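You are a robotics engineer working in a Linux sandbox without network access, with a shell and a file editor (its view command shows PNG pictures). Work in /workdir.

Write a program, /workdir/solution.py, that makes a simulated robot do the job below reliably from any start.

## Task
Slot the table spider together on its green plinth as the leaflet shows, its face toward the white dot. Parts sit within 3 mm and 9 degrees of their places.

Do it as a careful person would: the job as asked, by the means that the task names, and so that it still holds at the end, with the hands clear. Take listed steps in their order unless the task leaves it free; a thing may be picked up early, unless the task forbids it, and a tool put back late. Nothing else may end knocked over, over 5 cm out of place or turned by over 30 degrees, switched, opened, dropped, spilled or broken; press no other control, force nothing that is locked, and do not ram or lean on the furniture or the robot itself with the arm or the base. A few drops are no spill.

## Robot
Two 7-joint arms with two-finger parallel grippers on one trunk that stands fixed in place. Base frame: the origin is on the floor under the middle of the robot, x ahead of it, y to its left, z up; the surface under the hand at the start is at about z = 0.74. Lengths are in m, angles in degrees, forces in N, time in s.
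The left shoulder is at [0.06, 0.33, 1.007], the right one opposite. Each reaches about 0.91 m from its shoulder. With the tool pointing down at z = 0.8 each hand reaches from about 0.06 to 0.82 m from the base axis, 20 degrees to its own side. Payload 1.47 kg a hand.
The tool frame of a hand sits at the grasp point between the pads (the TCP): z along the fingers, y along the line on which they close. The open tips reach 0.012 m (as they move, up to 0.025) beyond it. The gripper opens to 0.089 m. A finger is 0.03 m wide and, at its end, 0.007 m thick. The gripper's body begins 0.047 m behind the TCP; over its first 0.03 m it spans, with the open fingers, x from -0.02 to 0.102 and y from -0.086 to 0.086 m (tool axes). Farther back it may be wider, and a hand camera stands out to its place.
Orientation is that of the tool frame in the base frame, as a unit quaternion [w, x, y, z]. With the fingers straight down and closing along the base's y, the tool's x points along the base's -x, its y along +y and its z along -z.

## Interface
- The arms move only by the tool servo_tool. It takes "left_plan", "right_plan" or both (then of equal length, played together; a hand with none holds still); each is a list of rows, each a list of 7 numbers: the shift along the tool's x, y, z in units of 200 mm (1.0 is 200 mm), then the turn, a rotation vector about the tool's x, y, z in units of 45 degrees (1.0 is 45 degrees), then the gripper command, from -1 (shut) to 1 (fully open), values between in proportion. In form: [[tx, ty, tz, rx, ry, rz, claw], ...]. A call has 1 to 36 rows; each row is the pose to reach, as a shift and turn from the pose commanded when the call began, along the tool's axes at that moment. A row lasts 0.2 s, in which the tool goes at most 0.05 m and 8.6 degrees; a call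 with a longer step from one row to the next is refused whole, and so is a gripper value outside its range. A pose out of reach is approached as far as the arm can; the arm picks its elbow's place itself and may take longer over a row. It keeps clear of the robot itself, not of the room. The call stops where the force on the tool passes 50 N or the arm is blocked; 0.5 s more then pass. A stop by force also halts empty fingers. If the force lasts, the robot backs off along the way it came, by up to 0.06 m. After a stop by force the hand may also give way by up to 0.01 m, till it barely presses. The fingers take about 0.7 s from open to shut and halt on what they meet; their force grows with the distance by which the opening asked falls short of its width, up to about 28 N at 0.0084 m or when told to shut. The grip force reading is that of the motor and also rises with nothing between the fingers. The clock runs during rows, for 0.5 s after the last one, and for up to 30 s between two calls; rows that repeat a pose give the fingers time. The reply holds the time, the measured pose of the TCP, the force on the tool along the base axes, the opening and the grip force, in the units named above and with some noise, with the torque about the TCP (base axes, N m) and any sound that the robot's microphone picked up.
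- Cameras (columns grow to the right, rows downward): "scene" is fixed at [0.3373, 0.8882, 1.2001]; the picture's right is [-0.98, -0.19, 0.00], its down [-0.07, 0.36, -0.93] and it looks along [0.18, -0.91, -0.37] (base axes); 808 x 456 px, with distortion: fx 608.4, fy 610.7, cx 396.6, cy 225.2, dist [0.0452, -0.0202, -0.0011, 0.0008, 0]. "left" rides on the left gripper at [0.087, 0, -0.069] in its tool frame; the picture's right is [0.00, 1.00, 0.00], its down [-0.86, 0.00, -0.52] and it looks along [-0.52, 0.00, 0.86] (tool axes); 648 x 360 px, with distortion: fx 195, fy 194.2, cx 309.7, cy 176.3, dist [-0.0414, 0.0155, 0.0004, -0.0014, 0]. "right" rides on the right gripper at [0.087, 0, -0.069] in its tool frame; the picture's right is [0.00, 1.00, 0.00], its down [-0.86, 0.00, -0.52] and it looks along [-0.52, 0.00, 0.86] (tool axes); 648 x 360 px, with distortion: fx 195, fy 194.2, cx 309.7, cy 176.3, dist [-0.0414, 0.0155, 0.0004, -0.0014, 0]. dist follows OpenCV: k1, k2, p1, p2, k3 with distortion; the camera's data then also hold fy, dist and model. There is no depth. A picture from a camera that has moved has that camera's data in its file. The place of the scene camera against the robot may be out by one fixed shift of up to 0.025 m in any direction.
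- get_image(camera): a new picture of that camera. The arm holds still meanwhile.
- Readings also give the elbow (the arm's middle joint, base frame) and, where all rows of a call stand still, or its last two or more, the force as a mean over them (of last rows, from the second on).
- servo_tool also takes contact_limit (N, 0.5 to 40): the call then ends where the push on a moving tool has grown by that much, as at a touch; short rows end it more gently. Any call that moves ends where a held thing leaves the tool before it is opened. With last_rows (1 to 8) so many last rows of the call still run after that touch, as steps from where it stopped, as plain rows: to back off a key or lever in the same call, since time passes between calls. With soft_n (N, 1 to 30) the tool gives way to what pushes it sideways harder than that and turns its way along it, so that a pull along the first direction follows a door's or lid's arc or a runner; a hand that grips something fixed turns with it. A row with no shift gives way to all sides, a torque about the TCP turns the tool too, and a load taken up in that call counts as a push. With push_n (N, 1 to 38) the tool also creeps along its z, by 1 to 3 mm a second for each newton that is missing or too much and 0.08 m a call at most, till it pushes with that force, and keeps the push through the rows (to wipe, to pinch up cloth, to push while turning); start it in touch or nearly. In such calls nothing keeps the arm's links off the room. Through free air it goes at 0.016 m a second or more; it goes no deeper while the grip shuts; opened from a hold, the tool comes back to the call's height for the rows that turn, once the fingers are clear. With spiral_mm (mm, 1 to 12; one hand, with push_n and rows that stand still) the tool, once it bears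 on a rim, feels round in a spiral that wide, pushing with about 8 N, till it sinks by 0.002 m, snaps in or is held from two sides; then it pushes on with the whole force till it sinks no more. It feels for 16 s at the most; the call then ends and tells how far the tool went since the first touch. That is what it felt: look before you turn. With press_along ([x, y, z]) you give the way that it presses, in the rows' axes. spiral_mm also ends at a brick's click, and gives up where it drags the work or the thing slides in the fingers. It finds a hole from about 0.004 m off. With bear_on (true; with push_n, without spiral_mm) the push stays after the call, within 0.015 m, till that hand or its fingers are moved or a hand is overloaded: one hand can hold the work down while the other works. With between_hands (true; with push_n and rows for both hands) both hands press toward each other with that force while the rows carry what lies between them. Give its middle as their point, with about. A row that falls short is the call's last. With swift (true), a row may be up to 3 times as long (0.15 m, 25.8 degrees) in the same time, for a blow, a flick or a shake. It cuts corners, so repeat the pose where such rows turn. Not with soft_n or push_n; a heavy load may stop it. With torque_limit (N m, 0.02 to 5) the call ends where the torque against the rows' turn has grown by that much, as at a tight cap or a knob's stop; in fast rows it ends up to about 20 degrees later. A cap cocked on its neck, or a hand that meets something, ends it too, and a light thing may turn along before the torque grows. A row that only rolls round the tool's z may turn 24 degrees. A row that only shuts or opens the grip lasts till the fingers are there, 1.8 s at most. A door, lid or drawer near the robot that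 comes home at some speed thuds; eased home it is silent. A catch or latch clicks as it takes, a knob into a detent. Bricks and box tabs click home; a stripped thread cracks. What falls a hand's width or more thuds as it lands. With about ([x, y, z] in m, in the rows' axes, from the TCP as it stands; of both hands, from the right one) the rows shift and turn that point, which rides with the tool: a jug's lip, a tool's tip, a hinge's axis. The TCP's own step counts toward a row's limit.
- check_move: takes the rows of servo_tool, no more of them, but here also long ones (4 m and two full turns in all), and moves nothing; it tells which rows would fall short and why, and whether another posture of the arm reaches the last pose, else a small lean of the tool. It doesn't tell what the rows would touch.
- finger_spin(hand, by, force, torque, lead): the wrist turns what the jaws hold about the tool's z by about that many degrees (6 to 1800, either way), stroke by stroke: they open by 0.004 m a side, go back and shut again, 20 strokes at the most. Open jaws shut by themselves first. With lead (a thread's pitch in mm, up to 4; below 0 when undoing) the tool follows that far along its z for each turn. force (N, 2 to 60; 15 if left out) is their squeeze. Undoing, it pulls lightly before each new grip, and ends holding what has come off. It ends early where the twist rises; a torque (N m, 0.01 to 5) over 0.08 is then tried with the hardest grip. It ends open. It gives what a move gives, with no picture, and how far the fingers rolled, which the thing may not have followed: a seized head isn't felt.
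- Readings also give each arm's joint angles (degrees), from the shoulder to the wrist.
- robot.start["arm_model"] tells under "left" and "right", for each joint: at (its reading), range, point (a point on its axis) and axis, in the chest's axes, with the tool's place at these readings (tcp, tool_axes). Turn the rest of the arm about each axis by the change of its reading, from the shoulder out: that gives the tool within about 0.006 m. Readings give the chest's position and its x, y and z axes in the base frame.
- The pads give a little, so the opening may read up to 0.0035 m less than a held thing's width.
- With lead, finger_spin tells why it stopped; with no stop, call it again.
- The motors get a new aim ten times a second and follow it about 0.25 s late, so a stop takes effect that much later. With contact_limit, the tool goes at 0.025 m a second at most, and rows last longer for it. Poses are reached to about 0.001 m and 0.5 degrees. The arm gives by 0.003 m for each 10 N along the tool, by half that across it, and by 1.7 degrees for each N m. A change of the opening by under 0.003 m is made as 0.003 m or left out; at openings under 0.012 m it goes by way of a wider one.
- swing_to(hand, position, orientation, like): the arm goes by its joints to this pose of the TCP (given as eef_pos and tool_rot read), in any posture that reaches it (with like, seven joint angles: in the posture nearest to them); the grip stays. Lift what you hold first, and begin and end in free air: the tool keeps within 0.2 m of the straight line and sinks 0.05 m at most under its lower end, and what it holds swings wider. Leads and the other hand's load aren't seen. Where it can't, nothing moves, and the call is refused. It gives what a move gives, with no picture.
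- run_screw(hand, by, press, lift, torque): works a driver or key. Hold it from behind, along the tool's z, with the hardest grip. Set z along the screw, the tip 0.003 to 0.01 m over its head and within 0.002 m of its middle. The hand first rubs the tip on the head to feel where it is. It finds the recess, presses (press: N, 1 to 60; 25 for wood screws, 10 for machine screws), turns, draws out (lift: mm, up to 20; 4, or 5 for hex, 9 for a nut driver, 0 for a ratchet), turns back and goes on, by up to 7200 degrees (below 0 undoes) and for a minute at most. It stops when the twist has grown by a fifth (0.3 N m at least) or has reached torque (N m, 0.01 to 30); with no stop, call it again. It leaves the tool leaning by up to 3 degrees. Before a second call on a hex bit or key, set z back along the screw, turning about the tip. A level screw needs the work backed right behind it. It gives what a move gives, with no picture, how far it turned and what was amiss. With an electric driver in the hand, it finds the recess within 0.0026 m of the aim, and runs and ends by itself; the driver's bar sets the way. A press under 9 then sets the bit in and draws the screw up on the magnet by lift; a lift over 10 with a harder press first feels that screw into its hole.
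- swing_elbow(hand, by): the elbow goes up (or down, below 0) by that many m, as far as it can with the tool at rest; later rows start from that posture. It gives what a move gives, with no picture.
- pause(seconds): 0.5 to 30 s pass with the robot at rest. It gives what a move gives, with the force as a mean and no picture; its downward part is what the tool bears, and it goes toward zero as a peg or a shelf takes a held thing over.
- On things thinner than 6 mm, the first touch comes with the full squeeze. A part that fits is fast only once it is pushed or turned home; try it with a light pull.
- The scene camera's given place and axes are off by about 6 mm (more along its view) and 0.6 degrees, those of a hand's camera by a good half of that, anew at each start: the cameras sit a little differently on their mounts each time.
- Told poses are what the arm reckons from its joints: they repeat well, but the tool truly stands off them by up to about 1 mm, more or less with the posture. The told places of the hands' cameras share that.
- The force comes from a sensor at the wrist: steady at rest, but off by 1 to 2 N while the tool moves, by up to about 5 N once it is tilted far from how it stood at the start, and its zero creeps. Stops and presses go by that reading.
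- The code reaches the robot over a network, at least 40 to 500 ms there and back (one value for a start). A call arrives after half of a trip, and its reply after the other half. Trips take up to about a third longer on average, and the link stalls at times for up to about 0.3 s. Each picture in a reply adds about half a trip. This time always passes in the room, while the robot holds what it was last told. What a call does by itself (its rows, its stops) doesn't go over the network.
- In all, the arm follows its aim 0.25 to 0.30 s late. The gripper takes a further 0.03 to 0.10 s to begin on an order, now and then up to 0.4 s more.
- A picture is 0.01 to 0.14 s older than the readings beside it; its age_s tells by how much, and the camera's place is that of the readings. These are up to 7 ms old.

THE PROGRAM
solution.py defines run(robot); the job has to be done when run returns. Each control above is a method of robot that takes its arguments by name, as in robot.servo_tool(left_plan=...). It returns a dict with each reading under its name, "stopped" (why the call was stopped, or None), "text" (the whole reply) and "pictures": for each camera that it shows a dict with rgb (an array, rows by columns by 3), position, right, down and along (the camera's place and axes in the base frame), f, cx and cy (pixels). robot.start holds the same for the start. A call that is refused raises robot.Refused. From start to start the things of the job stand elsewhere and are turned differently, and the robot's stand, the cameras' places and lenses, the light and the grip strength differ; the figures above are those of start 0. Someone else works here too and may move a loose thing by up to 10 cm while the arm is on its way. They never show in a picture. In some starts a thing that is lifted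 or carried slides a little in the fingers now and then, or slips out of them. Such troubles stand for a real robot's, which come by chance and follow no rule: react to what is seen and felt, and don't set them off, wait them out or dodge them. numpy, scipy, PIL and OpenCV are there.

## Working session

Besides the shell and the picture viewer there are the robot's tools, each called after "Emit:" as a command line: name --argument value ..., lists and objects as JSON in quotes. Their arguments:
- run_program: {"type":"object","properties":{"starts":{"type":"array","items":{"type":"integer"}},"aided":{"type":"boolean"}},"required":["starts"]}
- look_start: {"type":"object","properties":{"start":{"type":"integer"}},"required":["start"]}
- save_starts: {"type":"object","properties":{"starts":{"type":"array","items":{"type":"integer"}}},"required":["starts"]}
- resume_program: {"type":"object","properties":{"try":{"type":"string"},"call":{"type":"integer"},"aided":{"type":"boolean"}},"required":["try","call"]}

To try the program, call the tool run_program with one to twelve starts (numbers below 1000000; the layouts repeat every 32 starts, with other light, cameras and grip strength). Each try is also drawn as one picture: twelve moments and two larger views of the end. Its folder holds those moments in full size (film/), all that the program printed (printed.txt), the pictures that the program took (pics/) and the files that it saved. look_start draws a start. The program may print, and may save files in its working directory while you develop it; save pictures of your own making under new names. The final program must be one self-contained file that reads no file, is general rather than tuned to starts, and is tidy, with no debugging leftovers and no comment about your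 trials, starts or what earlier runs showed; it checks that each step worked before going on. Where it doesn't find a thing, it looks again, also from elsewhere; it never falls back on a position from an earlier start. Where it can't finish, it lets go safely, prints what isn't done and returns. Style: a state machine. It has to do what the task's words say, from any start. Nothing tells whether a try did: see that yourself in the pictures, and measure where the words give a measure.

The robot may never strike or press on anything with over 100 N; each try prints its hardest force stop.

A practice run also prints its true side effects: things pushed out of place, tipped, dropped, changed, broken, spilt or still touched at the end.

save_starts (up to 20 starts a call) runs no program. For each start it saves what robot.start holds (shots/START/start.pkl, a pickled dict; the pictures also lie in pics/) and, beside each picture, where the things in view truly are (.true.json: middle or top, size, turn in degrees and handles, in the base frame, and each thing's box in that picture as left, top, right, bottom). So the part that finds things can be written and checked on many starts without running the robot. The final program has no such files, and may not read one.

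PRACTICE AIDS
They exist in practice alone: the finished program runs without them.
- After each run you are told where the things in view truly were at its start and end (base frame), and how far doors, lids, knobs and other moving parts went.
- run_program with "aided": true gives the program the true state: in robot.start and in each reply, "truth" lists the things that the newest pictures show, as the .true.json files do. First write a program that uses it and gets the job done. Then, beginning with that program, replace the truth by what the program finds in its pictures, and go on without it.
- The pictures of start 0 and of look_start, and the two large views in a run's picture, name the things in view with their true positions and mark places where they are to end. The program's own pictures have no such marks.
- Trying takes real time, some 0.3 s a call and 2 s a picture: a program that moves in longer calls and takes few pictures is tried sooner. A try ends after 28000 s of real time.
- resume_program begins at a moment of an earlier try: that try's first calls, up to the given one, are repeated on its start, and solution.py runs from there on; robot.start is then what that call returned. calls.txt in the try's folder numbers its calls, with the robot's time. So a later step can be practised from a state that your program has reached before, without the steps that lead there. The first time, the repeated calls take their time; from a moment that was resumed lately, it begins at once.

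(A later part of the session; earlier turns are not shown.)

```bash
cd /workdir; cat src/p1_geometry.py src/p2_shapes.py src/p3_vision.py
```

```text
from dataclasses import dataclass
from itertools import product

import cv2
import numpy as np
from scipy.ndimage import gaussian_filter
from scipy.spatial.transform import Rotation

# ---------------------------------------------------------------------------------------------
# Poses: 4 x 4 matrices, lengths in m, angles in degrees
# ---------------------------------------------------------------------------------------------
MM = 0.001
UP = np.array([0.0, 0.0, 1.0])
inv = np.linalg.inv
norm = np.linalg.norm


def frame(position=(0, 0, 0), axes=np.eye(3)):
    pose = np.eye(4)
    pose[:3, :3], pose[:3, 3] = axes, position
    return pose


def shift(x=0.0, y=0.0, z=0.0):
    return frame((x, y, z))


def turn(axis, angle):
    return frame(axes=Rotation.from_euler(axis, angle, degrees=True).as_matrix())


def from_step(step):
    """The pose of a shift and a rotation vector."""
    return frame(step[:3], Rotation.from_rotvec(step[3:], degrees=True).as_matrix())


def to_step(pose):
    return np.r_[pose[:3, 3], Rotation.from_matrix(pose[:3, :3]).as_rotvec(degrees=True)]


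def tidy(pose):
    """The nearest true rotation, with the same position."""
    return frame(pose[:3, 3], Rotation.from_matrix(pose[:3, :3]).as_matrix())


def apply(pose, points):
    return np.asarray(points) @ pose[:3, :3].T + pose[:3, 3]


def moved(pose, by):
    """The pose shifted along the base axes."""
    return frame(by) @ pose


def heading(vector):
    return float(np.degrees(np.arctan2(vector[1], vector[0])))


def wrap(angle):
    return (angle + 180.0) % 360.0 - 180.0


def unit(vectors):
    return vectors / np.maximum(norm(vectors, axis=-1, keepdims=True), 1e-12)


def levelled(pose):
    return frame(pose[:3, 3]) @ turn("z", heading(pose[:3, 0]))


# ---------------------------------------------------------------------------------------------
# The kit. A plate lies in its own x-z plane with its foot at z = 0; outlines are in mm.
# A board's frame is in the middle of its top. The plinth's x runs from the dot to the tail.
# ---------------------------------------------------------------------------------------------
THICK = 4.0 * MM
TABLE_Z = 0.74
TAB_DEPTH = 8.0 * MM
RACK_DEPTH = 9.0 * MM
NOTCH_FLOOR = 52.0 * MM       # above the plinth
SPINE_TOP = 64.0 * MM
FLIPS = (np.eye(4), turn("z", 180))
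DARK_COLOURS = ("black", "purple")
DARK, BRIGHT, EITHER, PALE_LINE, DARK_LINE, COLOURED = range(6)    # how an edge looks, from the inside out


def arc(x, z, rx, rz, start, end):
    angles = np.radians(np.linspace(start, end, int(abs(end - start) / 6) + 2))
    return list(zip(x + rx * np.cos(angles), z + rz * np.sin(angles)))


def mirrored(right_half):
    return right_half + [(-x, z) for x, z in reversed(right_half)]


def slot_side(foot, top):
    return [(2.2, top), (2.2, foot + 3), (3.7, foot)]


def disc_outline(rx, rz, height, slot):
    middle = height - rz
    start = -np.degrees(np.arcsin(min(middle / rz, np.cos(4.0 / rx))))
    return [mirrored(slot_side(0, slot) + arc(0, middle, rx, rz, start, 89))]


def legs_outline(foot, ankle, knee, hip):
    """Each joint is given by the point of the inner and of the outer edge."""
    inner, outer = zip(hip, knee, ankle, foot)
    angle = [np.degrees(np.arctan2(z - 59, x)) for x, z in hip]
    return [mirrored(slot_side(41.4, 51) + arc(0, 59, 18, 18, -77, angle[0]) + list(inner[1:])
                     + list(outer[:0:-1]) + arc(0, 59, 18, 18, angle[1], 89))]


def spine_outline():
    side = [(50, 8), (50, 16), (30, 27), (30, 47), (100, 47), (102.5, 49.5), (102.5, 69.5), (100, 72)]
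    for x in (90, 70, 50, 30, 10):
        side += [(x + 3.7, 72), (x + 2.2, 69), (x + 2.2, 60), (x - 2.2, 60), (x - 2.2, 69), (x - 3.7, 72)]
    tabs = [(-41, 8), (-41, 1), (-40, 0), (-24, 0), (-23, 1), (-23, 8),
            (10, 8), (10, 1), (11, 0), (40.6, 0), (41.6, 1), (41.6, 8)]
    return [tabs + mirrored(side), arc(0, 28, 9, 9, 360, 6)]


def along_lines(starts, ends, spacing):
    """Evenly spaced points on line segments, and the segments' directions."""
    lengths = norm(ends - starts, axis=1)
    edges = np.r_[0, np.cumsum(lengths)]
    at = np.arange(spacing / 2, edges[-1], spacing)
    index = np.searchsorted(edges, at, side="right") - 1
    directions = unit(ends - starts)[index]
    return starts[index] + directions * (at - edges[index])[:, None], directions


def clip_to_box(origins, rays, low, high):
    """The stretch of each ray, between 0 and 1, that lies in a box."""
    rays = np.where(np.abs(rays) < 1e-9, 1e-9, rays)
    a, b = (low - origins) / rays, (high - origins) / rays
    return np.maximum(np.minimum(a, b).max(1), 0), np.minimum(np.maximum(a, b).min(1), 1)


class Plate:
    """A flat part with dark cut edges."""
    CELL = 0.25 * MM

    def __init__(self, name, loops, colour, grip_height, mouth=0.0, slot_top=0.0):
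        self.name, self.colour = name, colour
        self.face_look = COLOURED if colour in ("yellow", "orange") else BRIGHT
        self.grip_height, self.mouth, self.slot_top = grip_height * MM, mouth * MM, slot_top * MM
        self.loops = [np.array(loop, float) * MM for loop in loops]
        flat, ways = zip(*(along_lines(c, np.roll(c, -1, 0), 1.5 * MM) for c in self.loops))
        self.points = np.insert(np.vstack(flat), 1, 0, axis=1)
        self.ways = np.insert(np.vstack(ways), 1, 0, axis=1)
        self.normals = self.ways[:, ::-1] * (1, 0, -1)
        self.height = self.loops[0][:, 1].max()
        self.half_width = self.loops[0][:, 0].max()
        self.low = np.array([-self.half_width, -THICK / 2, 0]) - 2 * MM
        self.high = np.array([self.half_width, THICK / 2, self.height]) + 2 * MM
        mask = np.zeros(np.ceil((self.high - self.low)[[2, 0]] / self.CELL).astype(int) + 1, np.uint8)
        cv2.fillPoly(mask, [np.round((c - self.low[[0, 2]]) / self.CELL).astype(np.int32) for c in self.loops], 1)
        self.depth = (cv2.distanceTransform(mask, cv2.DIST_L2, 3)
                      - cv2.distanceTransform(1 - mask, cv2.DIST_L2, 3)) * self.CELL
        rows, columns = np.nonzero(self.depth[::8, ::8] > 2 * MM)
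        self.inside = np.c_[columns, 0 * rows, rows] * 8 * self.CELL + self.low * (1, 0, 1)
        self.middle = np.array([0, 0, self.height / 2])
        self.round = self.half_width < 0.6 * self.height

    def edges(self, eye, focal):
        """Points, directions, outward directions and looks of the edges that face the eye."""
        sight = eye - self.points
        facing = (sight * self.normals).sum(1) > 0
        across = np.array([0, 1.0 if eye[1] > 0 else -1.0, 0])
        half = across * THICK / 2
        sideways = np.broadcast_to(across, self.points.shape)
        width = THICK * focal * np.abs(unit(np.cross(sight, self.ways))[:, 1]) / norm(sight, axis=1)
        if abs(eye[1]) < 2 * THICK:
            sets = [(facing, half, sideways, DARK), (facing, -half, -sideways, DARK)]
        elif self.colour in DARK_COLOURS:
            sets = [(~facing, half, self.normals, DARK), (facing, -half, self.normals, DARK)]
        else:
            wide, slim = facing & (width > 2.5), facing & (width < 1.0)
            sets = [(~facing, half, self.normals, EITHER), (slim, 0 * half, self.normals, EITHER),
                    (facing & ~wide & ~slim, 0 * half, self.normals, DARK_LINE),
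                    (wide, half, self.normals, self.face_look), (wide, -half, self.normals, DARK)]
        parts = [(self.points[m] + at, self.ways[m], out[m], np.full(m.sum(), look)) for m, at, out, look in sets]
        return [np.concatenate(column) for column in zip(*parts)]

    def hides(self, points, eye, margin):
        """Which points the plate, grown by the margin, covers from the eye."""
        rays = eye - points
        slab = np.array([0, 2 * MM - margin, 0])
        start, end = clip_to_box(points, rays, self.low + slab, self.high - slab)
        hidden = np.zeros(len(points), bool)
        near = start < end
        at = start[near, None] + (end - start)[near, None] * np.linspace(0, 1, 40)
        cells = ((points[near, None] + at[..., None] * rays[near, None] - self.low) / self.CELL).astype(int)
        hidden[near] = (self.depth[cells[..., 2], cells[..., 0]] > -margin).any(1)
        return hidden


class Board:
    """A rack or the plinth; slots lists each plate that it holds with that plate's place."""

    def __init__(self, name, size, colour, slots=(), lines=()):
        self.name, self.colour = name, colour
        self.half, self.thick = np.array(size[:2]) * MM / 2, size[2] * MM
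        self.slots = [(plate, shift(x * MM, y * MM, -RACK_DEPTH)) for plate, x, y in slots]
        self.corners = np.array([(1, 1, 0), (-1, 1, 0), (-1, -1, 0), (1, -1, 0)]) * np.r_[self.half, 0]
        points, ways = along_lines(self.corners, np.roll(self.corners, -1, 0), 4 * MM)
        straight = (np.abs(points[:, :2]) < self.half - 6 * MM).any(1)
        self.points, self.ways = points[straight], ways[straight]
        self.lines = along_lines(*np.transpose(lines, (1, 0, 2)) * MM, 4 * MM) if len(lines) else None

    def edges(self, eye, focal):
        normals = np.cross(self.ways, UP)
        sight = eye - self.points
        width = self.thick * focal * (sight * normals).sum(1) / (sight ** 2).sum(1)
        clear = (width > 2) | (width < 0.3)
        parts = [(self.points[clear], self.ways[clear], normals[clear], np.where(width > 2, BRIGHT, COLOURED)[clear])]
        if self.lines:
            points, ways = self.lines
            parts.append((points, ways, np.cross(ways, UP), np.full(len(points), PALE_LINE)))
        return [np.concatenate(column) for column in zip(*parts)]

    def beyond(self, points):
        """How far outside the board's rim each point lies, seen from above."""
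        return (np.abs(points[..., :2]) - self.half).max(-1)

    def hides(self, points, eye, margin):
        start, end = clip_to_box(points, eye - points, np.r_[-self.half, -self.thick], np.r_[self.half, 2 * margin])
        return start < end


def web_lines():
    def polar(radius, angle):
        return radius * np.cos(np.radians(angle)), radius * np.sin(np.radians(angle)), 0

    lines = []
    for angle in range(0, 360, 30):
        spans = ((55, 71), (77, 86)) if angle % 180 == 0 else ((16, 27), (33, 49), (55, 71), (77, 93))
        lines += [(polar(a, angle), polar(b, angle)) for a, b in spans]
    return lines


SPINE = Plate("spine", spine_outline(), "wood", 52)
SMALL = Plate("small disc", disc_outline(21, 21, 41, 13), "yellow", 28, 0, 13)
MEDIUM = Plate("medium disc", disc_outline(30, 30, 59, 16.5), "orange", 40, 0, 16.5)
LARGE = Plate("large disc", disc_outline(37, 37, 73, 18.5), "purple", 55, 0, 18.5)
FACE = Plate("face", disc_outline(25, 27.5, 54, 10.5), "grey", 36, 0, 10.5)
SHORT = Plate("short leg pair", legs_outline([(58, 0), (66, 0)], [(49.3, 47.5), (56.7, 50.5)],
                                             [(31, 74.5), (32.5, 85)], [(17.6, 62.8), (13.2, 71.2)]), "black", 65, 41.4, 51)
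LONG = Plate("long leg pair", legs_outline([(92, 0), (100, 0)], [(78.3, 61.5), (85.7, 64.5)],
                                           [(49.5, 100), (50, 111)], [(17, 64.9), (12, 72.4)]), "black", 65, 41.4, 51)
PLINTH = Board("plinth", (220, 220, 12), "green", lines=web_lines())
DISC_RACK = Board("disc rack", (260, 290, 13), "wood", [(SPINE, 0, 75), (LARGE, -5, -20), (FACE, 5, -100),
                                                    (MEDIUM, -80, -100), (MEDIUM, 90, -20),
                                                    (SMALL, -90, -20), (SMALL, 85, -100)])
LEG_RACK = Board("leg rack", (260, 290, 13), "wood", [(SHORT, 40, -50), (SHORT, -40, -115), (LONG, 0, 20), (LONG, 0, 100)])
DOT = np.array([-97.0, 0, 2.0]) * MM

# The leaflet's steps after the spine: each part and its notch along the plinth's x.
LEAFLET = [(SMALL, 90), (MEDIUM, 70), (LARGE, 50), (MEDIUM, 30), (SMALL, 10),
           (SHORT, -10), (LONG, -30), (LONG, -50), (SHORT, -70), (FACE, -90)]


# ---------------------------------------------------------------------------------------------
# Seeing: outlines are fitted to the edges in the hand cameras' pictures
# ---------------------------------------------------------------------------------------------
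CAMERA_IN_TOOL = tidy(frame((0.0866, 0, -0.0696), np.array([(0, 1, 0), (-0.8557, 0, -0.5175), (-0.5175, 0, 0.8557)]).T))
WIDE_SEARCH = (10, 7, 5, 3, 2, 1.5)       # in pixels, round after round


def finger_reach(gap):
    """How far the tips stand beyond the TCP at this opening."""
    return np.sqrt(0.055 ** 2 - (gap / 2 - 0.0089) ** 2) - 0.030


def hand_boxes(gap):
    """Boxes (low corner, high corner) in the tool frame that enclose the fingers and the palm."""
    tip, pad = finger_reach(gap), gap / 2
    one = [((-0.017, pad, tip - 0.045), (0.017, pad + 0.009, tip + 0.001)),
           ((-0.011, pad, tip - 0.045), (0.011, pad + 0.015, tip - 0.006)),
           ((-0.018, pad, -0.060), (0.018, pad + 0.035, tip - 0.036)),
           ((-0.018, min(pad, 0.015), -0.060), (0.018, max(pad + 0.045, 0.07), tip - 0.052))]
    other = [((a[0], -b[1], a[2]), (b[0], -a[1], b[2])) for a, b in one]
    return np.array(one + other + [((-0.03, -0.06, -0.15), (0.03, 0.06, -0.055))])


@dataclass(eq=False)
class Thing:
    """A shape and its pose on its bearer: another thing, a hand (by name) or None for the base."""
    shape: object
    pose: np.ndarray
    bearer: object = None

    def place(self, tools=None):
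        if isinstance(self.bearer, Thing):
            return self.bearer.place(tools) @ self.pose
        return tools[self.bearer] @ self.pose if self.bearer else self.pose


class View:
    """One picture of a hand's camera; mount is that camera's offset from its told place."""

    def __init__(self, picture, hand, mount, tools, gaps):
        self.hand, self.mount, self.gaps = hand, mount, gaps
        self.image = cv2.GaussianBlur(picture["rgb"].astype(np.float32), (0, 0), 0.5)
        self.told = tidy(frame(picture["position"], np.array([picture[k] for k in ("right", "down", "along")]).T))
        self.tools = {**tools, hand: self.told @ inv(CAMERA_IN_TOOL)}
        self.slack = Thing(None, np.eye(4))
        self.focal = np.array([picture["f"], picture.get("fy", picture["f"])])
        self.centre = np.array([picture["cx"], picture["cy"]])
        self.lens = picture.get("dist", np.zeros(5))

    @property
    def camera(self):
        return self.told @ self.mount.pose @ self.slack.pose

    def place_of(self, thing):
        return thing.place(self.tools)

    def pixels(self, points):
        """Pixels of points given in the camera's frame."""
        x, y = np.clip(points[..., :2] / np.maximum(points[..., 2:], 1e-3), -2.5, 2.5).T
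        k1, k2, p1, p2, k3 = self.lens
        r2 = x * x + y * y
        gain = 1 + r2 * (k1 + r2 * (k2 + r2 * k3))
        bent = np.array([x * gain + 2 * p1 * x * y + p2 * (r2 + 2 * x * x),
                         y * gain + 2 * p2 * x * y + p1 * (r2 + 2 * y * y)])
        return bent.T * self.focal + self.centre

    def project(self, points):
        return self.pixels(apply(inv(self.camera), points))

    def footprint(self, height):
        """Where each pixel's ray meets a level plane."""
        grid = np.indices(self.image.shape[1::-1], float).T.reshape(-1, 1, 2)
        flat = cv2.undistortPoints((grid - self.centre) / self.focal, np.eye(3), np.array(self.lens))[:, 0]
        rays = np.insert(flat, 2, 1, axis=1) @ self.camera[:3, :3].T
        return self.camera[:3, 3] + rays * (height - self.camera[2, 3]) / np.minimum(rays[:, 2:], -0.05)

    def sample(self, pixels):
        return cv2.remap(self.image, pixels.astype(np.float32), None, cv2.INTER_LINEAR, borderMode=cv2.BORDER_REPLICATE)

    def colours(self, points):
        return self.sample(self.project(points)[:, None])[:, 0] if len(points) else np.zeros((0, 3))

    def sees(self, points, others=()):
        """Which points (base frame) are in the picture and clear of the hands and the other things."""
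        pixels = self.project(points)
        seen = ((pixels > 5) & (pixels < np.array(self.image.shape[1::-1]) - 6)).all(1)
        seen &= apply(inv(self.camera), points)[:, 2] > 0.02
        seen[seen] = ~self.covered(points[seen], others, 1 * MM)
        return seen

    def covered(self, points, others, margin):
        """Which points have a hand, or one of the things grown by the margin, in front of them."""
        eye, hidden = self.camera[:3, 3], np.zeros(len(points), bool)
        for hand, tool in self.tools.items():
            local = apply(inv(tool), points)
            rays = apply(inv(tool), eye) - local
            for low, high in hand_boxes(self.gaps[hand]):
                start, end = clip_to_box(local, rays, low, high)
                hidden |= start < end
        for other in others:
            back = inv(self.place_of(other))
            hidden |= other.shape.hides(apply(back, points), apply(back, eye), margin)
        return hidden


@dataclass
class Match:
    """Outline points of a thing, and where their edges were found in a view."""
    view: View
    thing: Thing
    points: np.ndarray
    normals: np.ndarray
    found: np.ndarray
    weights: np.ndarray

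    def misses(self):
        return ((self.view.project(apply(self.view.place_of(self.thing), self.points)) - self.found) * self.normals).sum(1)


def match_edges(view, thing, scene, reach):
    """Search across each visible outline point, within reach pixels, for an edge of the right look."""
    place = view.place_of(thing)
    eye = apply(inv(place), view.camera[:3, 3])
    points, ways, outward, looks = thing.shape.edges(eye, view.focal[0])
    others = [other for other in scene if other is not thing]
    keep = view.sees(apply(place, points), others)
    if isinstance(thing.shape, Plate):
        keep &= ~thing.shape.hides(points, eye, -0.4 * MM)
        # A dark cut edge does not show against a dark plate, and may be the lighter one against any other.
        beyond, dark = apply(place, points + 0.2 * unit(points - eye)), keep & np.isin(looks, (DARK, DARK_LINE))
        on_dark, on_bright = dark.copy(), dark & (looks == DARK)
        plates = [other for other in others if isinstance(other.shape, Plate)]
        on_dark[dark] = view.covered(beyond[dark], [other for other in plates if other.shape.colour in DARK_COLOURS], 2 * MM)
        on_bright[on_bright] = view.covered(beyond[on_bright], plates, 0)
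        keep &= ~on_dark | (looks == DARK_LINE)
        looks[on_bright] = EITHER
        points[on_dark, 1], looks[on_dark] = np.sign(eye[1]) * THICK / 2, thing.shape.face_look
    pixels = view.project(apply(place, points))
    along = view.project(apply(place, points + ways * MM)) - pixels
    keep &= norm(along, axis=1) > 0.15
    points, outward, looks, pixels, along = (a[keep] for a in (points, outward, looks, pixels, along))
    if not len(points):
        return Match(view, thing, points, pixels, pixels, np.zeros(0))
    density = np.minimum(norm(along, axis=1), 1.0)
    along = unit(along)
    normals = along[:, ::-1] * (1, -1)
    normals *= np.where(((view.project(apply(place, points + outward * MM)) - pixels) * normals).sum(1) < 0, -1, 1)[:, None]

    offsets = np.arange(-reach - 2.5, reach + 2.51, 0.5)
    grid = pixels[:, None] + offsets[None, :, None] * normals[:, None]
    profile = sum(view.sample(grid + side * along[:, None]) for side in (-0.8, 0, 0.8)) / 3
    grey = profile @ np.array([0.35, 0.5, 0.15], np.float32)
    rise = grey[:, 5:-3] - grey[:, 3:-5]
    bump = (grey[:, 4:-4] - (grey[:, :-8] + grey[:, 8:]) / 2) * 0.7
    steps, tones = profile[:, 5:-3] - profile[:, 3:-5], unit(profile[:, 4:-4] + 1)
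    change = norm(steps - 0.65 * tones * (steps * tones).sum(2, keepdims=True), axis=2)      # hue counts more than shade
    chroma = np.ptp(profile, axis=2)
    fading = np.minimum(change, 1.5 * (chroma[:, 3:-5] - chroma[:, 5:-3]))
    strength = np.choose(looks[:, None], [rise, -rise, change, bump, -bump, fading])
    before, here, after = strength[:, :-2], strength[:, 1:-1], strength[:, 2:]
    contrast = here / (0.3 * grey[:, 5:-5] + 25)
    offsets = offsets[5:-5]
    score = np.where((here >= before) & (here > after) & (contrast > 0.07),
                     np.sqrt(np.abs(contrast)) * np.exp(-0.7 * (offsets / reach) ** 2), 0)
    best = np.arange(len(points)), score.argmax(1)
    fine = 0.25 * (before - after)[best] / np.minimum((before - 2 * here + after)[best], -1e-6)
    found = pixels + (offsets[best[1]] + np.clip(fine, -0.25, 0.25))[:, None] * normals
    weights = np.where(score[best] > 0, np.clip(contrast[best] / 0.3, 0, 1) * density, 0)
    return Match(view, thing, points, normals, found, weights)


def spread(x=0.0, y=0.0, z=0.0, rx=0.0, ry=0.0, rz=0.0):
    """How far a pose may be off along and about its own axes, in mm and degrees."""
    return np.maximum([x * MM, y * MM, z * MM, rx, ry, rz], 1e-7)


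def fit(views, things, free, scene=(), reaches=(6, 4, 3, 2, 1.5)):
    """Adjust the free poses (a dict of thing: spread) till the things' outlines lie on the edges.

    Returns for each thing the share of its visible outline that has an edge, and that outline's size.
    """
    column = {thing: slice(6 * i, 6 * i + 6) for i, thing in enumerate(free)}
    first = {thing: thing.pose for thing in free}
    sigma = np.concatenate(list(free.values()))
    for reach in reaches:
        matches = [match_edges(view, thing, scene, reach) for view in views for thing in things]
        matches = [match for match in matches if len(match.points)]
        for _ in range(3):
            normal = np.eye(len(sigma))
            pull = np.concatenate([to_step(inv(first[thing]) @ thing.pose) for thing in free]) / sigma
            for match in matches:
                local = apply(inv(match.view.camera) @ match.view.place_of(match.thing), match.points)
                pixels = match.view.pixels(local)
                miss = ((pixels - match.found) * match.normals).sum(1)
                slope = np.array([((match.view.pixels(local + step) - pixels) * match.normals).sum(1)
                                  for step in np.eye(3) * 1e-5]).T / 1e-5
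                rows = np.zeros((len(miss), len(sigma)))
                for mover in (match.thing, match.thing.bearer):
                    if mover in column:
                        back = inv(match.view.place_of(mover)) @ match.view.camera
                        own = slope @ back[:3, :3].T
                        rows[:, column[mover]] = np.c_[own, np.radians(np.cross(apply(back, local), own))]
                for offset in (match.view.mount, match.view.slack):
                    if offset in column:
                        rows[:, column[offset]] = -np.c_[slope, np.radians(np.cross(local, slope))]
                weights = match.weights / (1 + (miss / (0.3 * reach)) ** 2) / 0.7 ** 2
                rows *= sigma
                normal += rows.T @ (rows * weights[:, None])
                pull += rows.T @ (weights * miss)
            step = -np.linalg.solve(normal, pull) * sigma
            for thing in free:
                thing.pose = thing.pose @ from_step(step[column[thing]])
    result = {}
    for thing in things:
        good = [hit for m in matches if m.thing is thing for hit in (m.weights > 0) & (np.abs(m.misses()) < 0.8)]
        result[thing] = (float(np.mean(good)) if good else 0.0, len(good))
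    return result


def turn_to_slot(views, part, others, most):
    """Turn a round plate about its middle, by so many degrees at the most, till its slot lies on the one in the views."""
    plate = part.shape
    line = np.outer(np.linspace(2.5 * MM, plate.slot_top - 1.5 * MM, 6), UP)

    def contrast(spin):
        steps, votes = np.zeros(len(line)), np.ones(len(line))
        for view in views:
            place = view.place_of(part) @ spin
            face = line + (0, np.sign(apply(inv(place), view.camera[:3, 3])[1]) * THICK / 2, 0)
            seen = view.sees(apply(place, face), [other for other in others if other is not part])
            slot, *flanks = (np.log(view.colours(apply(place, face + (x * MM, 0, 0))) + 20) for x in (0, -5.5, 5.5))
            steps += seen * (np.minimum(*(norm(slot - flank, axis=1) for flank in flanks)) - norm(np.subtract(*flanks), axis=1))
            votes += seen
        return np.mean(steps / votes) + np.min(steps / votes) + 0.2 * place[2, 2] + 0.1 * spin[2, 2]

    part.pose = part.pose @ max((frame(plate.middle) @ turn("y", angle) @ frame(-plate.middle) for angle in range(-most, most, 3)), key=contrast)


def fit_afresh(views, part, rough, others, most_turn):
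    """Fit a plate whose pose is only roughly known. The rough spread may name other free poses too."""
    fit(views, [part], rough, others, WIDE_SEARCH[:-1] if part.bearer else WIDE_SEARCH[2:-1])
    if part.shape.round:
        turn_to_slot(views, part, others, most_turn)
    return fit(views, [part], {thing: wide / 2 for thing, wide in rough.items()}, others, (3, 2, 1.5) if most_turn > 90 else (2, 1.5))[part]


def follow_slide(views, part, others):
    """Fit a held plate as it was and, if that fits badly, as if it had slid. Returns the share of its outline that has an edge."""
    share = fit(views, [part], {part: spread(1.2, 0.3, 1.2, 0.3, 2, 0.3)}, others, (2, 1.5))[part][0]
    if share > 0.87:
        return share
    near, pads = part.pose, shift(z=finger_reach(THICK) - 5 * MM)
    outcomes = [(share + 0.02, share, near)]

    def note(share):
        outcomes.append((share - 10 * min(norm((part.pose - near)[:3, 3]), 8 * MM), share, part.pose))

    note(fit_afresh(views, part, {part: spread(5, 0.3, 5, 0.3, 8, 0.3)}, others, 24)[0])
    for across, down, angle in product((0, -3, 3), (-1, 2, 5), (0, -5, 5)):
        part.pose = pads @ shift(across * MM, 0, down * MM) @ turn("y", angle) @ inv(pads) @ near
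        note(fit(views, [part], {part: spread(3, 0.3, 3, 0.3, 4, 0.3)}, others, (3, 2))[part][0])
    _, share, part.pose = max(outcomes, key=lambda outcome: outcome[0])
    return share


def has_colour(rgb, colour):
    """Which pixels could be of the colour, under any usual light."""
    r, g, b = np.moveaxis(rgb + 4.0, -1, 0)
    return {"green": (g > 1.13 * r) & (g > 1.25 * b),
            "wood": (r > 1.4 * b) & (r > 1.03 * g) & (g > 0.55 * r) & (g > 1.1 * b),
            "yellow": (r > 1.8 * b) & (g > 0.6 * r) & (g > 1.8 * b),
            "orange": (r > 1.7 * g) & (r > 2 * b),
            "purple": (b > 1.2 * g) & (r > 1.05 * g),
            "grey": (r < 1.5 * b) & (g < 1.3 * b) & (b < 1.2 * g) & (g > 25),
            "black": np.maximum(r, g) < 75}[colour]


def find_boards(views, board, count=1, others=()):
    """Rough poses and scores of the likeliest boards of this size and colour, from a plan view."""
    cell, top = 4 * MM, TABLE_Z + board.thick
    xs, ys = np.arange(0.2, 1.1, cell), np.arange(-0.8, 0.8, cell)
    ground = np.stack([*np.meshgrid(xs, ys, indexing="ij"), np.full((len(xs), len(ys)), top)], -1)
    votes, voters = np.zeros(ground.shape[:2], np.float32), np.zeros(ground.shape[:2], np.float32)
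    for view in views:
        seen = view.sees(ground.reshape(-1, 3), others).reshape(votes.shape)
        coloured = has_colour(view.sample(view.project(ground.reshape(-1, 3)).reshape(*votes.shape, 2)), board.colour)
        weight = seen / norm(ground - view.camera[:3, 3], axis=2) ** 4
        votes += weight * np.where(coloured, 1, -1)
        voters += weight
    votes /= np.maximum(voters, 1e-6)
    span = np.arange(-55, 56) * cell
    around = np.stack([*np.meshgrid(span, span, indexing="ij"), np.zeros((111, 111))], -1)
    angles = np.arange(0, 90 if board.half[0] == board.half[1] else 180, 2.0)
    scores = []
    for angle in angles:
        beyond = board.beyond(apply(turn("z", -angle), around))
        inside, border, outside = beyond < 0, (beyond < 0) & (beyond > -0.012), (beyond >= 0) & (beyond < 0.012)
        kernel = 0.4 * inside / inside.sum() + 0.3 * border / border.sum() - 0.3 * outside / outside.sum()
        scores.append(cv2.filter2D(votes, -1, kernel.astype(np.float32), borderType=cv2.BORDER_CONSTANT))
    scores, found = np.array(scores), []
    for _ in range(count):
        k, i, j = np.unravel_index(scores.argmax(), scores.shape)
        found.append((frame(ground[i, j]) @ turn("z", angles[k]), float(scores[k, i, j])))
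        scores[:, norm(ground - ground[i, j], axis=2) < 0.2] = -1
    return found


def dot_contrast(views, pose, others=()):
    """By how much the place of the dot is whiter than what is round it, were the plinth to lie like this."""
    ring, whiteness = np.array([turn("z", angle)[:3, 0] for angle in range(15, 360, 30)]), []
    for radius in 5 * MM, 11 * MM:
        points = apply(pose, DOT + radius * ring)
        colours = np.vstack([view.colours(points[view.sees(points, others)]) for view in views])
        if len(colours) < 6:
            return 0.0
        whiteness.append(np.log(np.percentile(colours.min(1), 30) + 10))
    return float(whiteness[0] - whiteness[1])


def colour_share(views, thing, others=()):
    """The share of the plate's visible face that has the plate's colour, and how many points show."""
    votes = []
    for view in views:
        points = apply(view.place_of(thing), thing.shape.inside)
        seen = view.sees(points, [other for other in others if other is not thing])
        votes.extend(has_colour(view.colours(points[seen]), thing.shape.colour))
    return (float(np.mean(votes)) if votes else 0.0), len(votes)
```

```bash
cd /workdir; cat src/p3b_loose.py src/p4_arms.py
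```

```text
# ---------------------------------------------------------------------------------------------
# Finding a part that has fallen: it may lie, stand or lean anywhere
# ---------------------------------------------------------------------------------------------
def ground_height(points, boards):
    """The height of the board or the table under each point."""
    height = np.full(points.shape[:-1], TABLE_Z)
    for board in boards:
        height[board.shape.beyond(apply(inv(board.pose), points)) < 0] = board.pose[2, 3]
    return height


def oddities(view, boards, plates):
    """Three maps of a view: what is unlike bare board or table, edges and thin dark lines, and where both count."""
    size = view.image.shape[:2]
    table, tops = view.footprint(TABLE_Z), view.footprint(boards[0].pose[2, 3])
    beyond = np.array([board.shape.beyond(apply(inv(board.pose), tops)) for board in boards])
    on_top = beyond.min(0) < 0
    known = (np.abs(beyond.min(0)) < 2.5 * MM) | (~on_top & view.covered(table, boards, 0))
    for board in boards:
        for plate, slot in board.shape.slots:
            known |= (np.abs(apply(inv(board.pose @ slot), tops)[:, :2]) < (plate.half_width + 2 * MM, 3.5 * MM)).all(1)
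    counts = ~(known | view.covered(np.where(on_top[:, None], tops, table), plates, 2 * MM))
    counts = cv2.erode(counts.reshape(size).astype(np.float32), np.ones((3, 3)), borderValue=0)
    kernel = cv2.getStructuringElement(cv2.MORPH_ELLIPSE, (9, 9))
    surface = np.where(on_top, beyond.argmin(0), -1).reshape(size)
    nearness = beyond.min(0).reshape(size)
    odd, edges = np.zeros(size, np.float32), np.zeros(size, np.float32)
    for index in np.unique(surface):
        patterned = index >= 0 and boards[index].shape.lines
        tones = np.log((cv2.morphologyEx(view.image, cv2.MORPH_OPEN, kernel) if patterned else view.image) + 12)
        here = surface == index
        edges[here] = norm(np.dstack(np.gradient(cv2.blur(tones, (2, 2)), axis=(0, 1)))[here], axis=1)
        typical = here & (counts > 0) & (nearness < 0.025)
        if typical.sum() > 200:
            change = tones[here] - np.median(tones[typical], axis=0)
            odd[here] = np.maximum((change.std(1) - 0.04) / 0.05, (-change.mean(1) - 0.5) / 0.25)
    grey = view.image.mean(2)
    lines = cv2.morphologyEx(grey, cv2.MORPH_BLACKHAT, kernel[1:-1, 1:-1]) / (cv2.dilate(grey, kernel) + 20)
    lines = np.maximum(cv2.dilate((lines - 0.08) / 0.2, np.ones((3, 3))), np.minimum((edges - 0.04) / 0.08, 0.8))
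    odd = np.clip(odd, 0, 1)
    vast = cv2.blur(odd * counts, (95, 95)) > 0.8 * cv2.blur(counts, (95, 95)) + 0.02      # the floor, or a mat
    counts[(cv2.dilate(vast.astype(np.uint8), np.ones((95, 95))) > 0) & (nearness > 0) & (odd > 0.3)] = 0
    return np.dstack([odd, np.clip(lines, 0, 1), np.ones_like(grey)]) * counts[..., None]


def spread_out(ratings, places, count):
    """The indices of the best places, such that no neighbourhood takes more than a fifth of them."""
    order = np.argsort(-ratings)
    _, squares = np.unique(places[order, :2] // 0.05 @ (1, 1000), return_inverse=True)
    ranks = np.zeros(len(order), int)
    for square in range(squares.max() + 1):
        ranks[squares == square] = np.arange((squares == square).sum())
    return order[np.argsort(ranks >= count / 5, kind="stable")[:count]]


def find_loose(views, plate, spot, boards, plates):
    """Rough poses and scores for a plate within 0.2 m of a spot, the best first.

    The views' oddities are cast into a grid of cells; random poses then climb toward the best cover of those.
    """
    cell, size = 3 * MM, np.array([134, 134, 50])
    low = np.array([spot[0] - 0.2, spot[1] - 0.2, TABLE_Z - 3.5 * MM])
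    centres = low + cell * np.indices(size).reshape(3, -1).T
    votes = np.zeros((len(centres), 3), np.float32)
    for view in views:
        pixels = view.project(centres).astype(np.float32).reshape(size[0], -1, 2)
        votes += cv2.remap(oddities(view, boards, plates), pixels, None, cv2.INTER_LINEAR).reshape(-1, 3)
    face, line = (votes[:, :2] / np.maximum(votes[:, 2:], 2.5)).T ** np.array([[2.5], [1.5]])
    likely = np.interp(norm(centres[:, :2] - spot[:2], axis=1), (0.11, 0.25), (1, 0.5))
    air = centres[:, 2] - ground_height(centres, boards)
    sharp = (np.array([face, line]) * likely * (air > -MM)).reshape(2, *size)
    sharp[:, [0, -1]] = sharp[:, :, [0, -1]] = sharp[..., -1] = 0

    def some(points):
        return points[np.linspace(0, len(points) - 1, 45).astype(int)]

    inside, rim, ring = (some(p) - plate.middle for p in (plate.inside, plate.points, plate.points + 5 * MM * plate.normals))

    def cells(points, turns, places):
        at = (turns.as_matrix() @ points.T + (places - low)[:, :, None]) / cell + 0.5
        return np.ravel_multi_index(at.astype(int).transpose(1, 0, 2), size, mode="clip")

    def scores(grids, turns, places):
        (face, line), (inner, edge, outer) = grids.reshape(2, -1), (cells(points, turns, places) for points in (inside, rim, ring))
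        resting = np.interp(air[edge].min(1), (4 * MM, 12 * MM), (1, 0.65))
        return resting * (face[inner].mean(1) + line[edge].mean(1) - (face + line)[outer].mean(1))

    random, count = np.random.default_rng(0), 60000
    tilts = np.choose(random.integers(3, size=count), [90 * random.choice([-1, 1], count), 0, random.uniform(-90, 90, count)])
    spins = random.uniform(-180, 180, count) * (tilts != 0)
    turns = Rotation.from_euler("ZXY", np.c_[random.uniform(-180, 180, count), tilts, spins], degrees=True)
    lure = np.maximum(sharp - [gaussian_filter(grid, 5) for grid in sharp], 0).sum(0).ravel().astype(float) ** 2 + 1e-12
    places = centres[random.choice(len(lure), count, p=lure / lure.sum())] - turns.apply(random.choice(inside, count))
    places[:, 2] -= (air[cells(rim, turns, places)].min(1) - THICK / 2) * (random.random(count) < 0.6)
    for blur, keep, strides in (2.0, 400, (8, 6, 5, 4)), (1.0, 150, (4, 3, 3, 2, 2)), (0.5, 40, (2, 1.5, 1, 1, 0.7)):
        grids = gaussian_filter(sharp, (0, blur, blur, blur))
        best = spread_out(scores(grids, turns, places), places, keep)
        turns, places = turns[best], places[best]
        for stride in strides:
            steps = random.normal(size=(keep, 40, 6)) * random.random((keep, 40, 1)) * stride * MM
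            steps[:, 0] = 0
            parents, steps = np.repeat(np.arange(keep), 40), steps.reshape(-1, 6)
            turns, places = turns[parents] * Rotation.from_rotvec(steps[:, 3:] / plate.half_width), places[parents] + steps[:, :3]
            rating = scores(grids, turns, places)
            best = rating.reshape(keep, 40).argmax(1) + 40 * np.arange(keep)
            turns, places, rating = turns[best], places[best], rating[best]
    return [(frame(places[i], turns[int(i)].as_matrix()) @ frame(-plate.middle), float(rating[i])) for i in np.argsort(-rating)]


def settle(views, part, guess, others):
    """Fit a loose part from a rough pose, freely and as lying flat. Returns its rating, share of outline with an edge, and pose."""
    plate, outcomes = part.shape, []
    boards = [other for other in others if isinstance(other.shape, Board)]

    def rate(rough, favour):
        share, count = fit_afresh(views, part, {part: rough}, others, 180)
        share *= min(count / 120, 1)
        outcomes.append((share * favour, share, part.pose))

    for flip in FLIPS if plate is SPINE else FLIPS[:1]:
        part.pose = guess @ flip
        rate(spread(4, 4, 4, 7, 8, 7), 1)
        rim, middle = apply(part.pose, plate.points), apply(part.pose, plate.middle)
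        ground = ground_height(rim, boards)
        if np.abs(rim[:, 2] - ground.max()).max() < 14 * MM:
            flat = frame((*middle[:2], ground.max() + THICK / 2)) @ turn("z", heading(part.pose[:3, 0])) @ turn("x", 90 * np.sign(part.pose[2, 1]))
            part.pose = flat @ frame(-plate.middle)
            rate(spread(4, 0, 4, 0, 8, 0), 1.03 if np.ptp(ground) else 1.2)
    return max(outcomes, key=lambda outcome: outcome[0])
# ---------------------------------------------------------------------------------------------
# Moving
# ---------------------------------------------------------------------------------------------
HANDS = ("left", "right")
SIDE = {"left": 1.0, "right": -1.0}
OTHER = {"left": "right", "right": "left"}
SHOULDER = {hand: np.array([0.06, 0.33 * SIDE[hand], 1.007]) for hand in HANDS}
WRIST = np.array([0, 0, -0.247])      # in the tool frame
LONGEST_STRETCH = 0.638
FULL_GAP = 0.0888
POINTING_DOWN = frame(axes=np.diag([-1.0, 1.0, -1.0]))
HAND_BALLS = np.array([(0, 0, 0.005, 0.025), (0, 0.025, -0.045, 0.035), (0, -0.025, -0.045, 0.035), (0, 0.02, -0.09, 0.045),
                       (0, -0.02, -0.09, 0.045), (0, 0, -0.14, 0.06), (0, 0, -0.2, 0.06), (0, 0, -0.27, 0.06),
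                       (0.087, 0, -0.069, 0.028), (0.06, 0, -0.105, 0.028)])


class Trouble(Exception):
    """A step did not work out."""


def tool_pose(position, yaw, lean=0.0, roll=0.0):
    """Fingers down and the camera looking toward yaw; a lean lays the hand over that way."""
    return frame(position) @ turn("z", yaw) @ turn("y", lean) @ turn("x", roll) @ POINTING_DOWN


TALLEST = TABLE_Z + 0.125             # the top of anything on the boards
EMPTY_HEIGHT = TALLEST + 0.045        # the height of the TCP at which an empty hand clears everything
REST = {hand: tool_pose((0.40, 0.37 * SIDE[hand], 1.0), 45 * SIDE[hand]) for hand in HANDS}
REST_JOINTS = [-6, -26, 0, 137, 0, 69, -142]


def stretch(hand, pose):
    """How far the arm has to stretch from the shoulder to its wrist joint."""
    wrist = apply(pose, WRIST) - SHOULDER[hand]
    axial = wrist @ pose[:3, 2]
    return np.hypot(axial, norm(wrist - axial * pose[:3, 2]) - 0.076)


def winding(hand, pose, near=180.0):
    """How far the last joint is turned, from 0 at one of its stops to 360 at the other."""
    return near + wrap(SIDE[hand] * (heading(-pose[:3, 0]) - heading(apply(pose, WRIST) - SHOULDER[hand])) - near)


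def reaches(hand, pose):
    return stretch(hand, pose) <= LONGEST_STRETCH and 18 < winding(hand, pose) < 335


def within_reach(hand, pose):
    """The pose, drawn toward the shoulder as far as is needed."""
    for _ in range(150):
        if stretch(hand, pose) <= LONGEST_STRETCH:
            break
        pose = moved(pose, 2 * MM * unit((SHOULDER[hand] - apply(pose, WRIST)) * (1, 1, 0)))
    return pose


def coordinates(hand, pose, near=180.0):
    """The arguments of tool_pose, with the yaw counted so that no path crosses the wrist's stop."""
    _, lean, roll = Rotation.from_matrix((pose @ POINTING_DOWN)[:3, :3]).as_euler("ZYX", degrees=True)
    yaw = heading(apply(pose, WRIST) - SHOULDER[hand]) + SIDE[hand] * winding(hand, pose, near)
    return np.r_[pose[:3, 3], yaw, lean, roll]


def arm_balls(hand, pose):
    """Balls (middle and radius) that cover the hand and the forearm."""
    wrist = apply(pose, WRIST)
    back = unit(SHOULDER[hand] + 0.1 * UP - wrist)
    forearm = [(*(wrist + back * length), 0.09) for length in (0.08, 0.15, 0.22, 0.29, 0.36)]
    return np.vstack([np.c_[apply(pose, HAND_BALLS[:, :3]), HAND_BALLS[:, 3]], forearm])


def clearance(balls, others):
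    return (norm(balls[:, None, :3] - others[:, :3], axis=2) - balls[:, 3:] - others[:, 3]).min()


class Arms:
    """Both arms: keeps the commanded poses, the newest readings and the cameras' offsets."""

    def __init__(self, robot):
        self.robot, self.reading = robot, robot.start
        self.aim = self.poses()
        self.opening = self.gaps()
        self.mount = {hand: Thing(None, np.eye(4)) for hand in HANDS}

    def pose(self, hand):
        quaternion = np.roll(self.reading[f"{hand}_tool_rot"], -1)
        return frame(self.reading[f"{hand}_eef_pos"], Rotation.from_quat(quaternion).as_matrix())

    def poses(self):
        return {hand: self.pose(hand) for hand in HANDS}

    def gaps(self):
        return {hand: self.reading[f"{hand}_finger_gap"] for hand in HANDS}

    def joints(self, hand):
        return self.reading[f"{hand}_joint angles"]

    def view(self, hand, picture):
        return View(picture, hand, self.mount[hand], self.poses(), self.gaps())

    def look(self, *hands):
        views = [self.view(hand, self.robot.get_image(camera=hand)["pictures"][hand]) for hand in hands]
        for view in views:
            view.tools.update({other.hand: other.tools[other.hand] for other in views})
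        return views

    def play(self, hand, poses, **options):
        """Run one row for each pose. Returns why the call was stopped, or None."""
        start, claw = self.aim[hand], np.clip(2 * self.opening[hand] / FULL_GAP - 1, -1, 1)
        rows = [[*(to_step(inv(start) @ pose) / np.repeat([0.2, 45.0], 3)).tolist(), float(claw)] for pose in poses]
        self.reading = self.robot.servo_tool(**{f"{hand}_plan": rows}, **options)
        stopped, reached = self.reading["stopped"], self.pose(hand)
        self.aim[hand] = tidy(poses[-1])
        miss = to_step(inv(poses[-1]) @ reached)
        if stopped or norm(miss[:3]) > 2.5 * MM or norm(miss[3:]) > 1:
            self.aim[hand] = reached
        if norm(miss[:3]) > 6 * MM or norm(miss[3:]) > 3:
            return stopped or "it fell short"
        return stopped

    def move(self, hand, *goals, step=0.035, settle=1, **options):
        """Go straight from goal to goal, at most step a row. Returns why it stopped, or None."""
        poses, last = [], self.aim[hand]
        for goal in goals:
            change = to_step(inv(last) @ goal)
            count = int(max(norm(change[:3]) / step, norm(change[3:]) / 8.0) + 0.999)
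            poses += [last @ from_step(change * (i + 1) / count) for i in range(count)]
            last = goal
        poses += [last] * (settle or not poses)
        for i in range(0, len(poses), 36):
            stopped = self.play(hand, poses[i:i + 36], **options)
            if stopped:
                return stopped
        return None

    def go(self, hand, *goals, **options):
        """A move through free air, which has to arrive."""
        stopped = self.move(hand, *goals, **options)
        if stopped and not self.reading["stopped"] and norm((goals[-1] - self.aim[hand])[:3, 3]) < 0.015:
            stopped = self.move(hand, goals[-1], **options)
        if stopped:
            raise Trouble(f"the {hand} hand did not arrive: {stopped}")

    def feel(self, hand, goal, limit, step=0.004):
        """A slow move that ends at a touch. Returns how far short of the goal it ended."""
        stopped = self.move(hand, goal, step=step, settle=0, contact_limit=limit)
        return norm((goal - self.aim[hand])[:3, 3]) if stopped else 0.0

    def route(self, hand, goal, height=EMPTY_HEIGHT, step=0.035):
        """Poses that rise till the TCP is at least at this height, cross over and come down on the goal."""
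        start = coordinates(hand, self.aim[hand], self.joints(hand)[6] + 180)
        end = coordinates(hand, goal)
        start[2], end[2] = max(start[2], height), max(end[2], height)
        count = int(max(norm((end - start)[:3]) / (0.97 * step), norm((end - start)[3:]) / 7.5)) + 2
        return [within_reach(hand, tool_pose(c[:3], *c[3:])) for c in np.linspace(start, end, count)] + [goal]

    def travel(self, hand, goal, height=EMPTY_HEIGHT, step=0.035):
        self.go(hand, *self.route(hand, goal, height, step), step=step)

    def rest(self, hand):
        """Go out of the way, and set the elbow back on top, far from the shoulder's stops."""
        if abs(self.joints(hand)[0]) > 165:
            self.reading = self.robot.swing_elbow(hand=hand, by=-0.08)
        if np.abs(self.aim[hand] - REST[hand]).max() > 0.02:
            self.travel(hand, REST[hand])
        if abs(self.joints(hand)[2]) > 10:
            quaternion = np.roll(Rotation.from_matrix(REST[hand][:3, :3]).as_quat(), 1)
            self.reading = self.robot.swing_to(hand=hand, position=REST[hand][:3, 3].tolist(),
                                               orientation=quaternion.tolist(), like=REST_JOINTS)
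            self.aim[hand] = self.pose(hand)

    def take_turn(self, hand):
        """Clear the way for this hand, and undo a twisted posture of its arm."""
        self.rest(OTHER[hand])
        if abs(self.joints(hand)[2]) > 40:
            self.rest(hand)

    def grip(self, hand, opening):
        self.opening[hand] = opening
        self.play(hand, [self.aim[hand]] * 3)

    def holds(self, hand, width):
        """Whether the fingers have halted on something of this width; the pads give a little."""
        return max(width - 4 * MM, 2 * MM) < self.gaps()[hand] < width + 2 * MM

    def grab(self, hand, width):
        self.grip(hand, 0.0)
        return self.holds(hand, width)

    def withdraw(self, hand):
        """Let go of whatever is between the fingers, back out and go to rest."""
        if self.opening[hand] == 0 and self.gaps()[hand] > 1 * MM:
            self.grip(hand, self.gaps()[hand] + (4 if self.holds(hand, THICK) else 10) * MM)
        if self.aim[hand][2, 3] < EMPTY_HEIGHT or self.opening[hand] > 0:
            self.move(hand, self.aim[hand] @ shift(z=-0.035 * (np.abs(self.aim[hand] - REST[hand]).max() > 0.02)), step=0.012)
        self.rest(hand)
```

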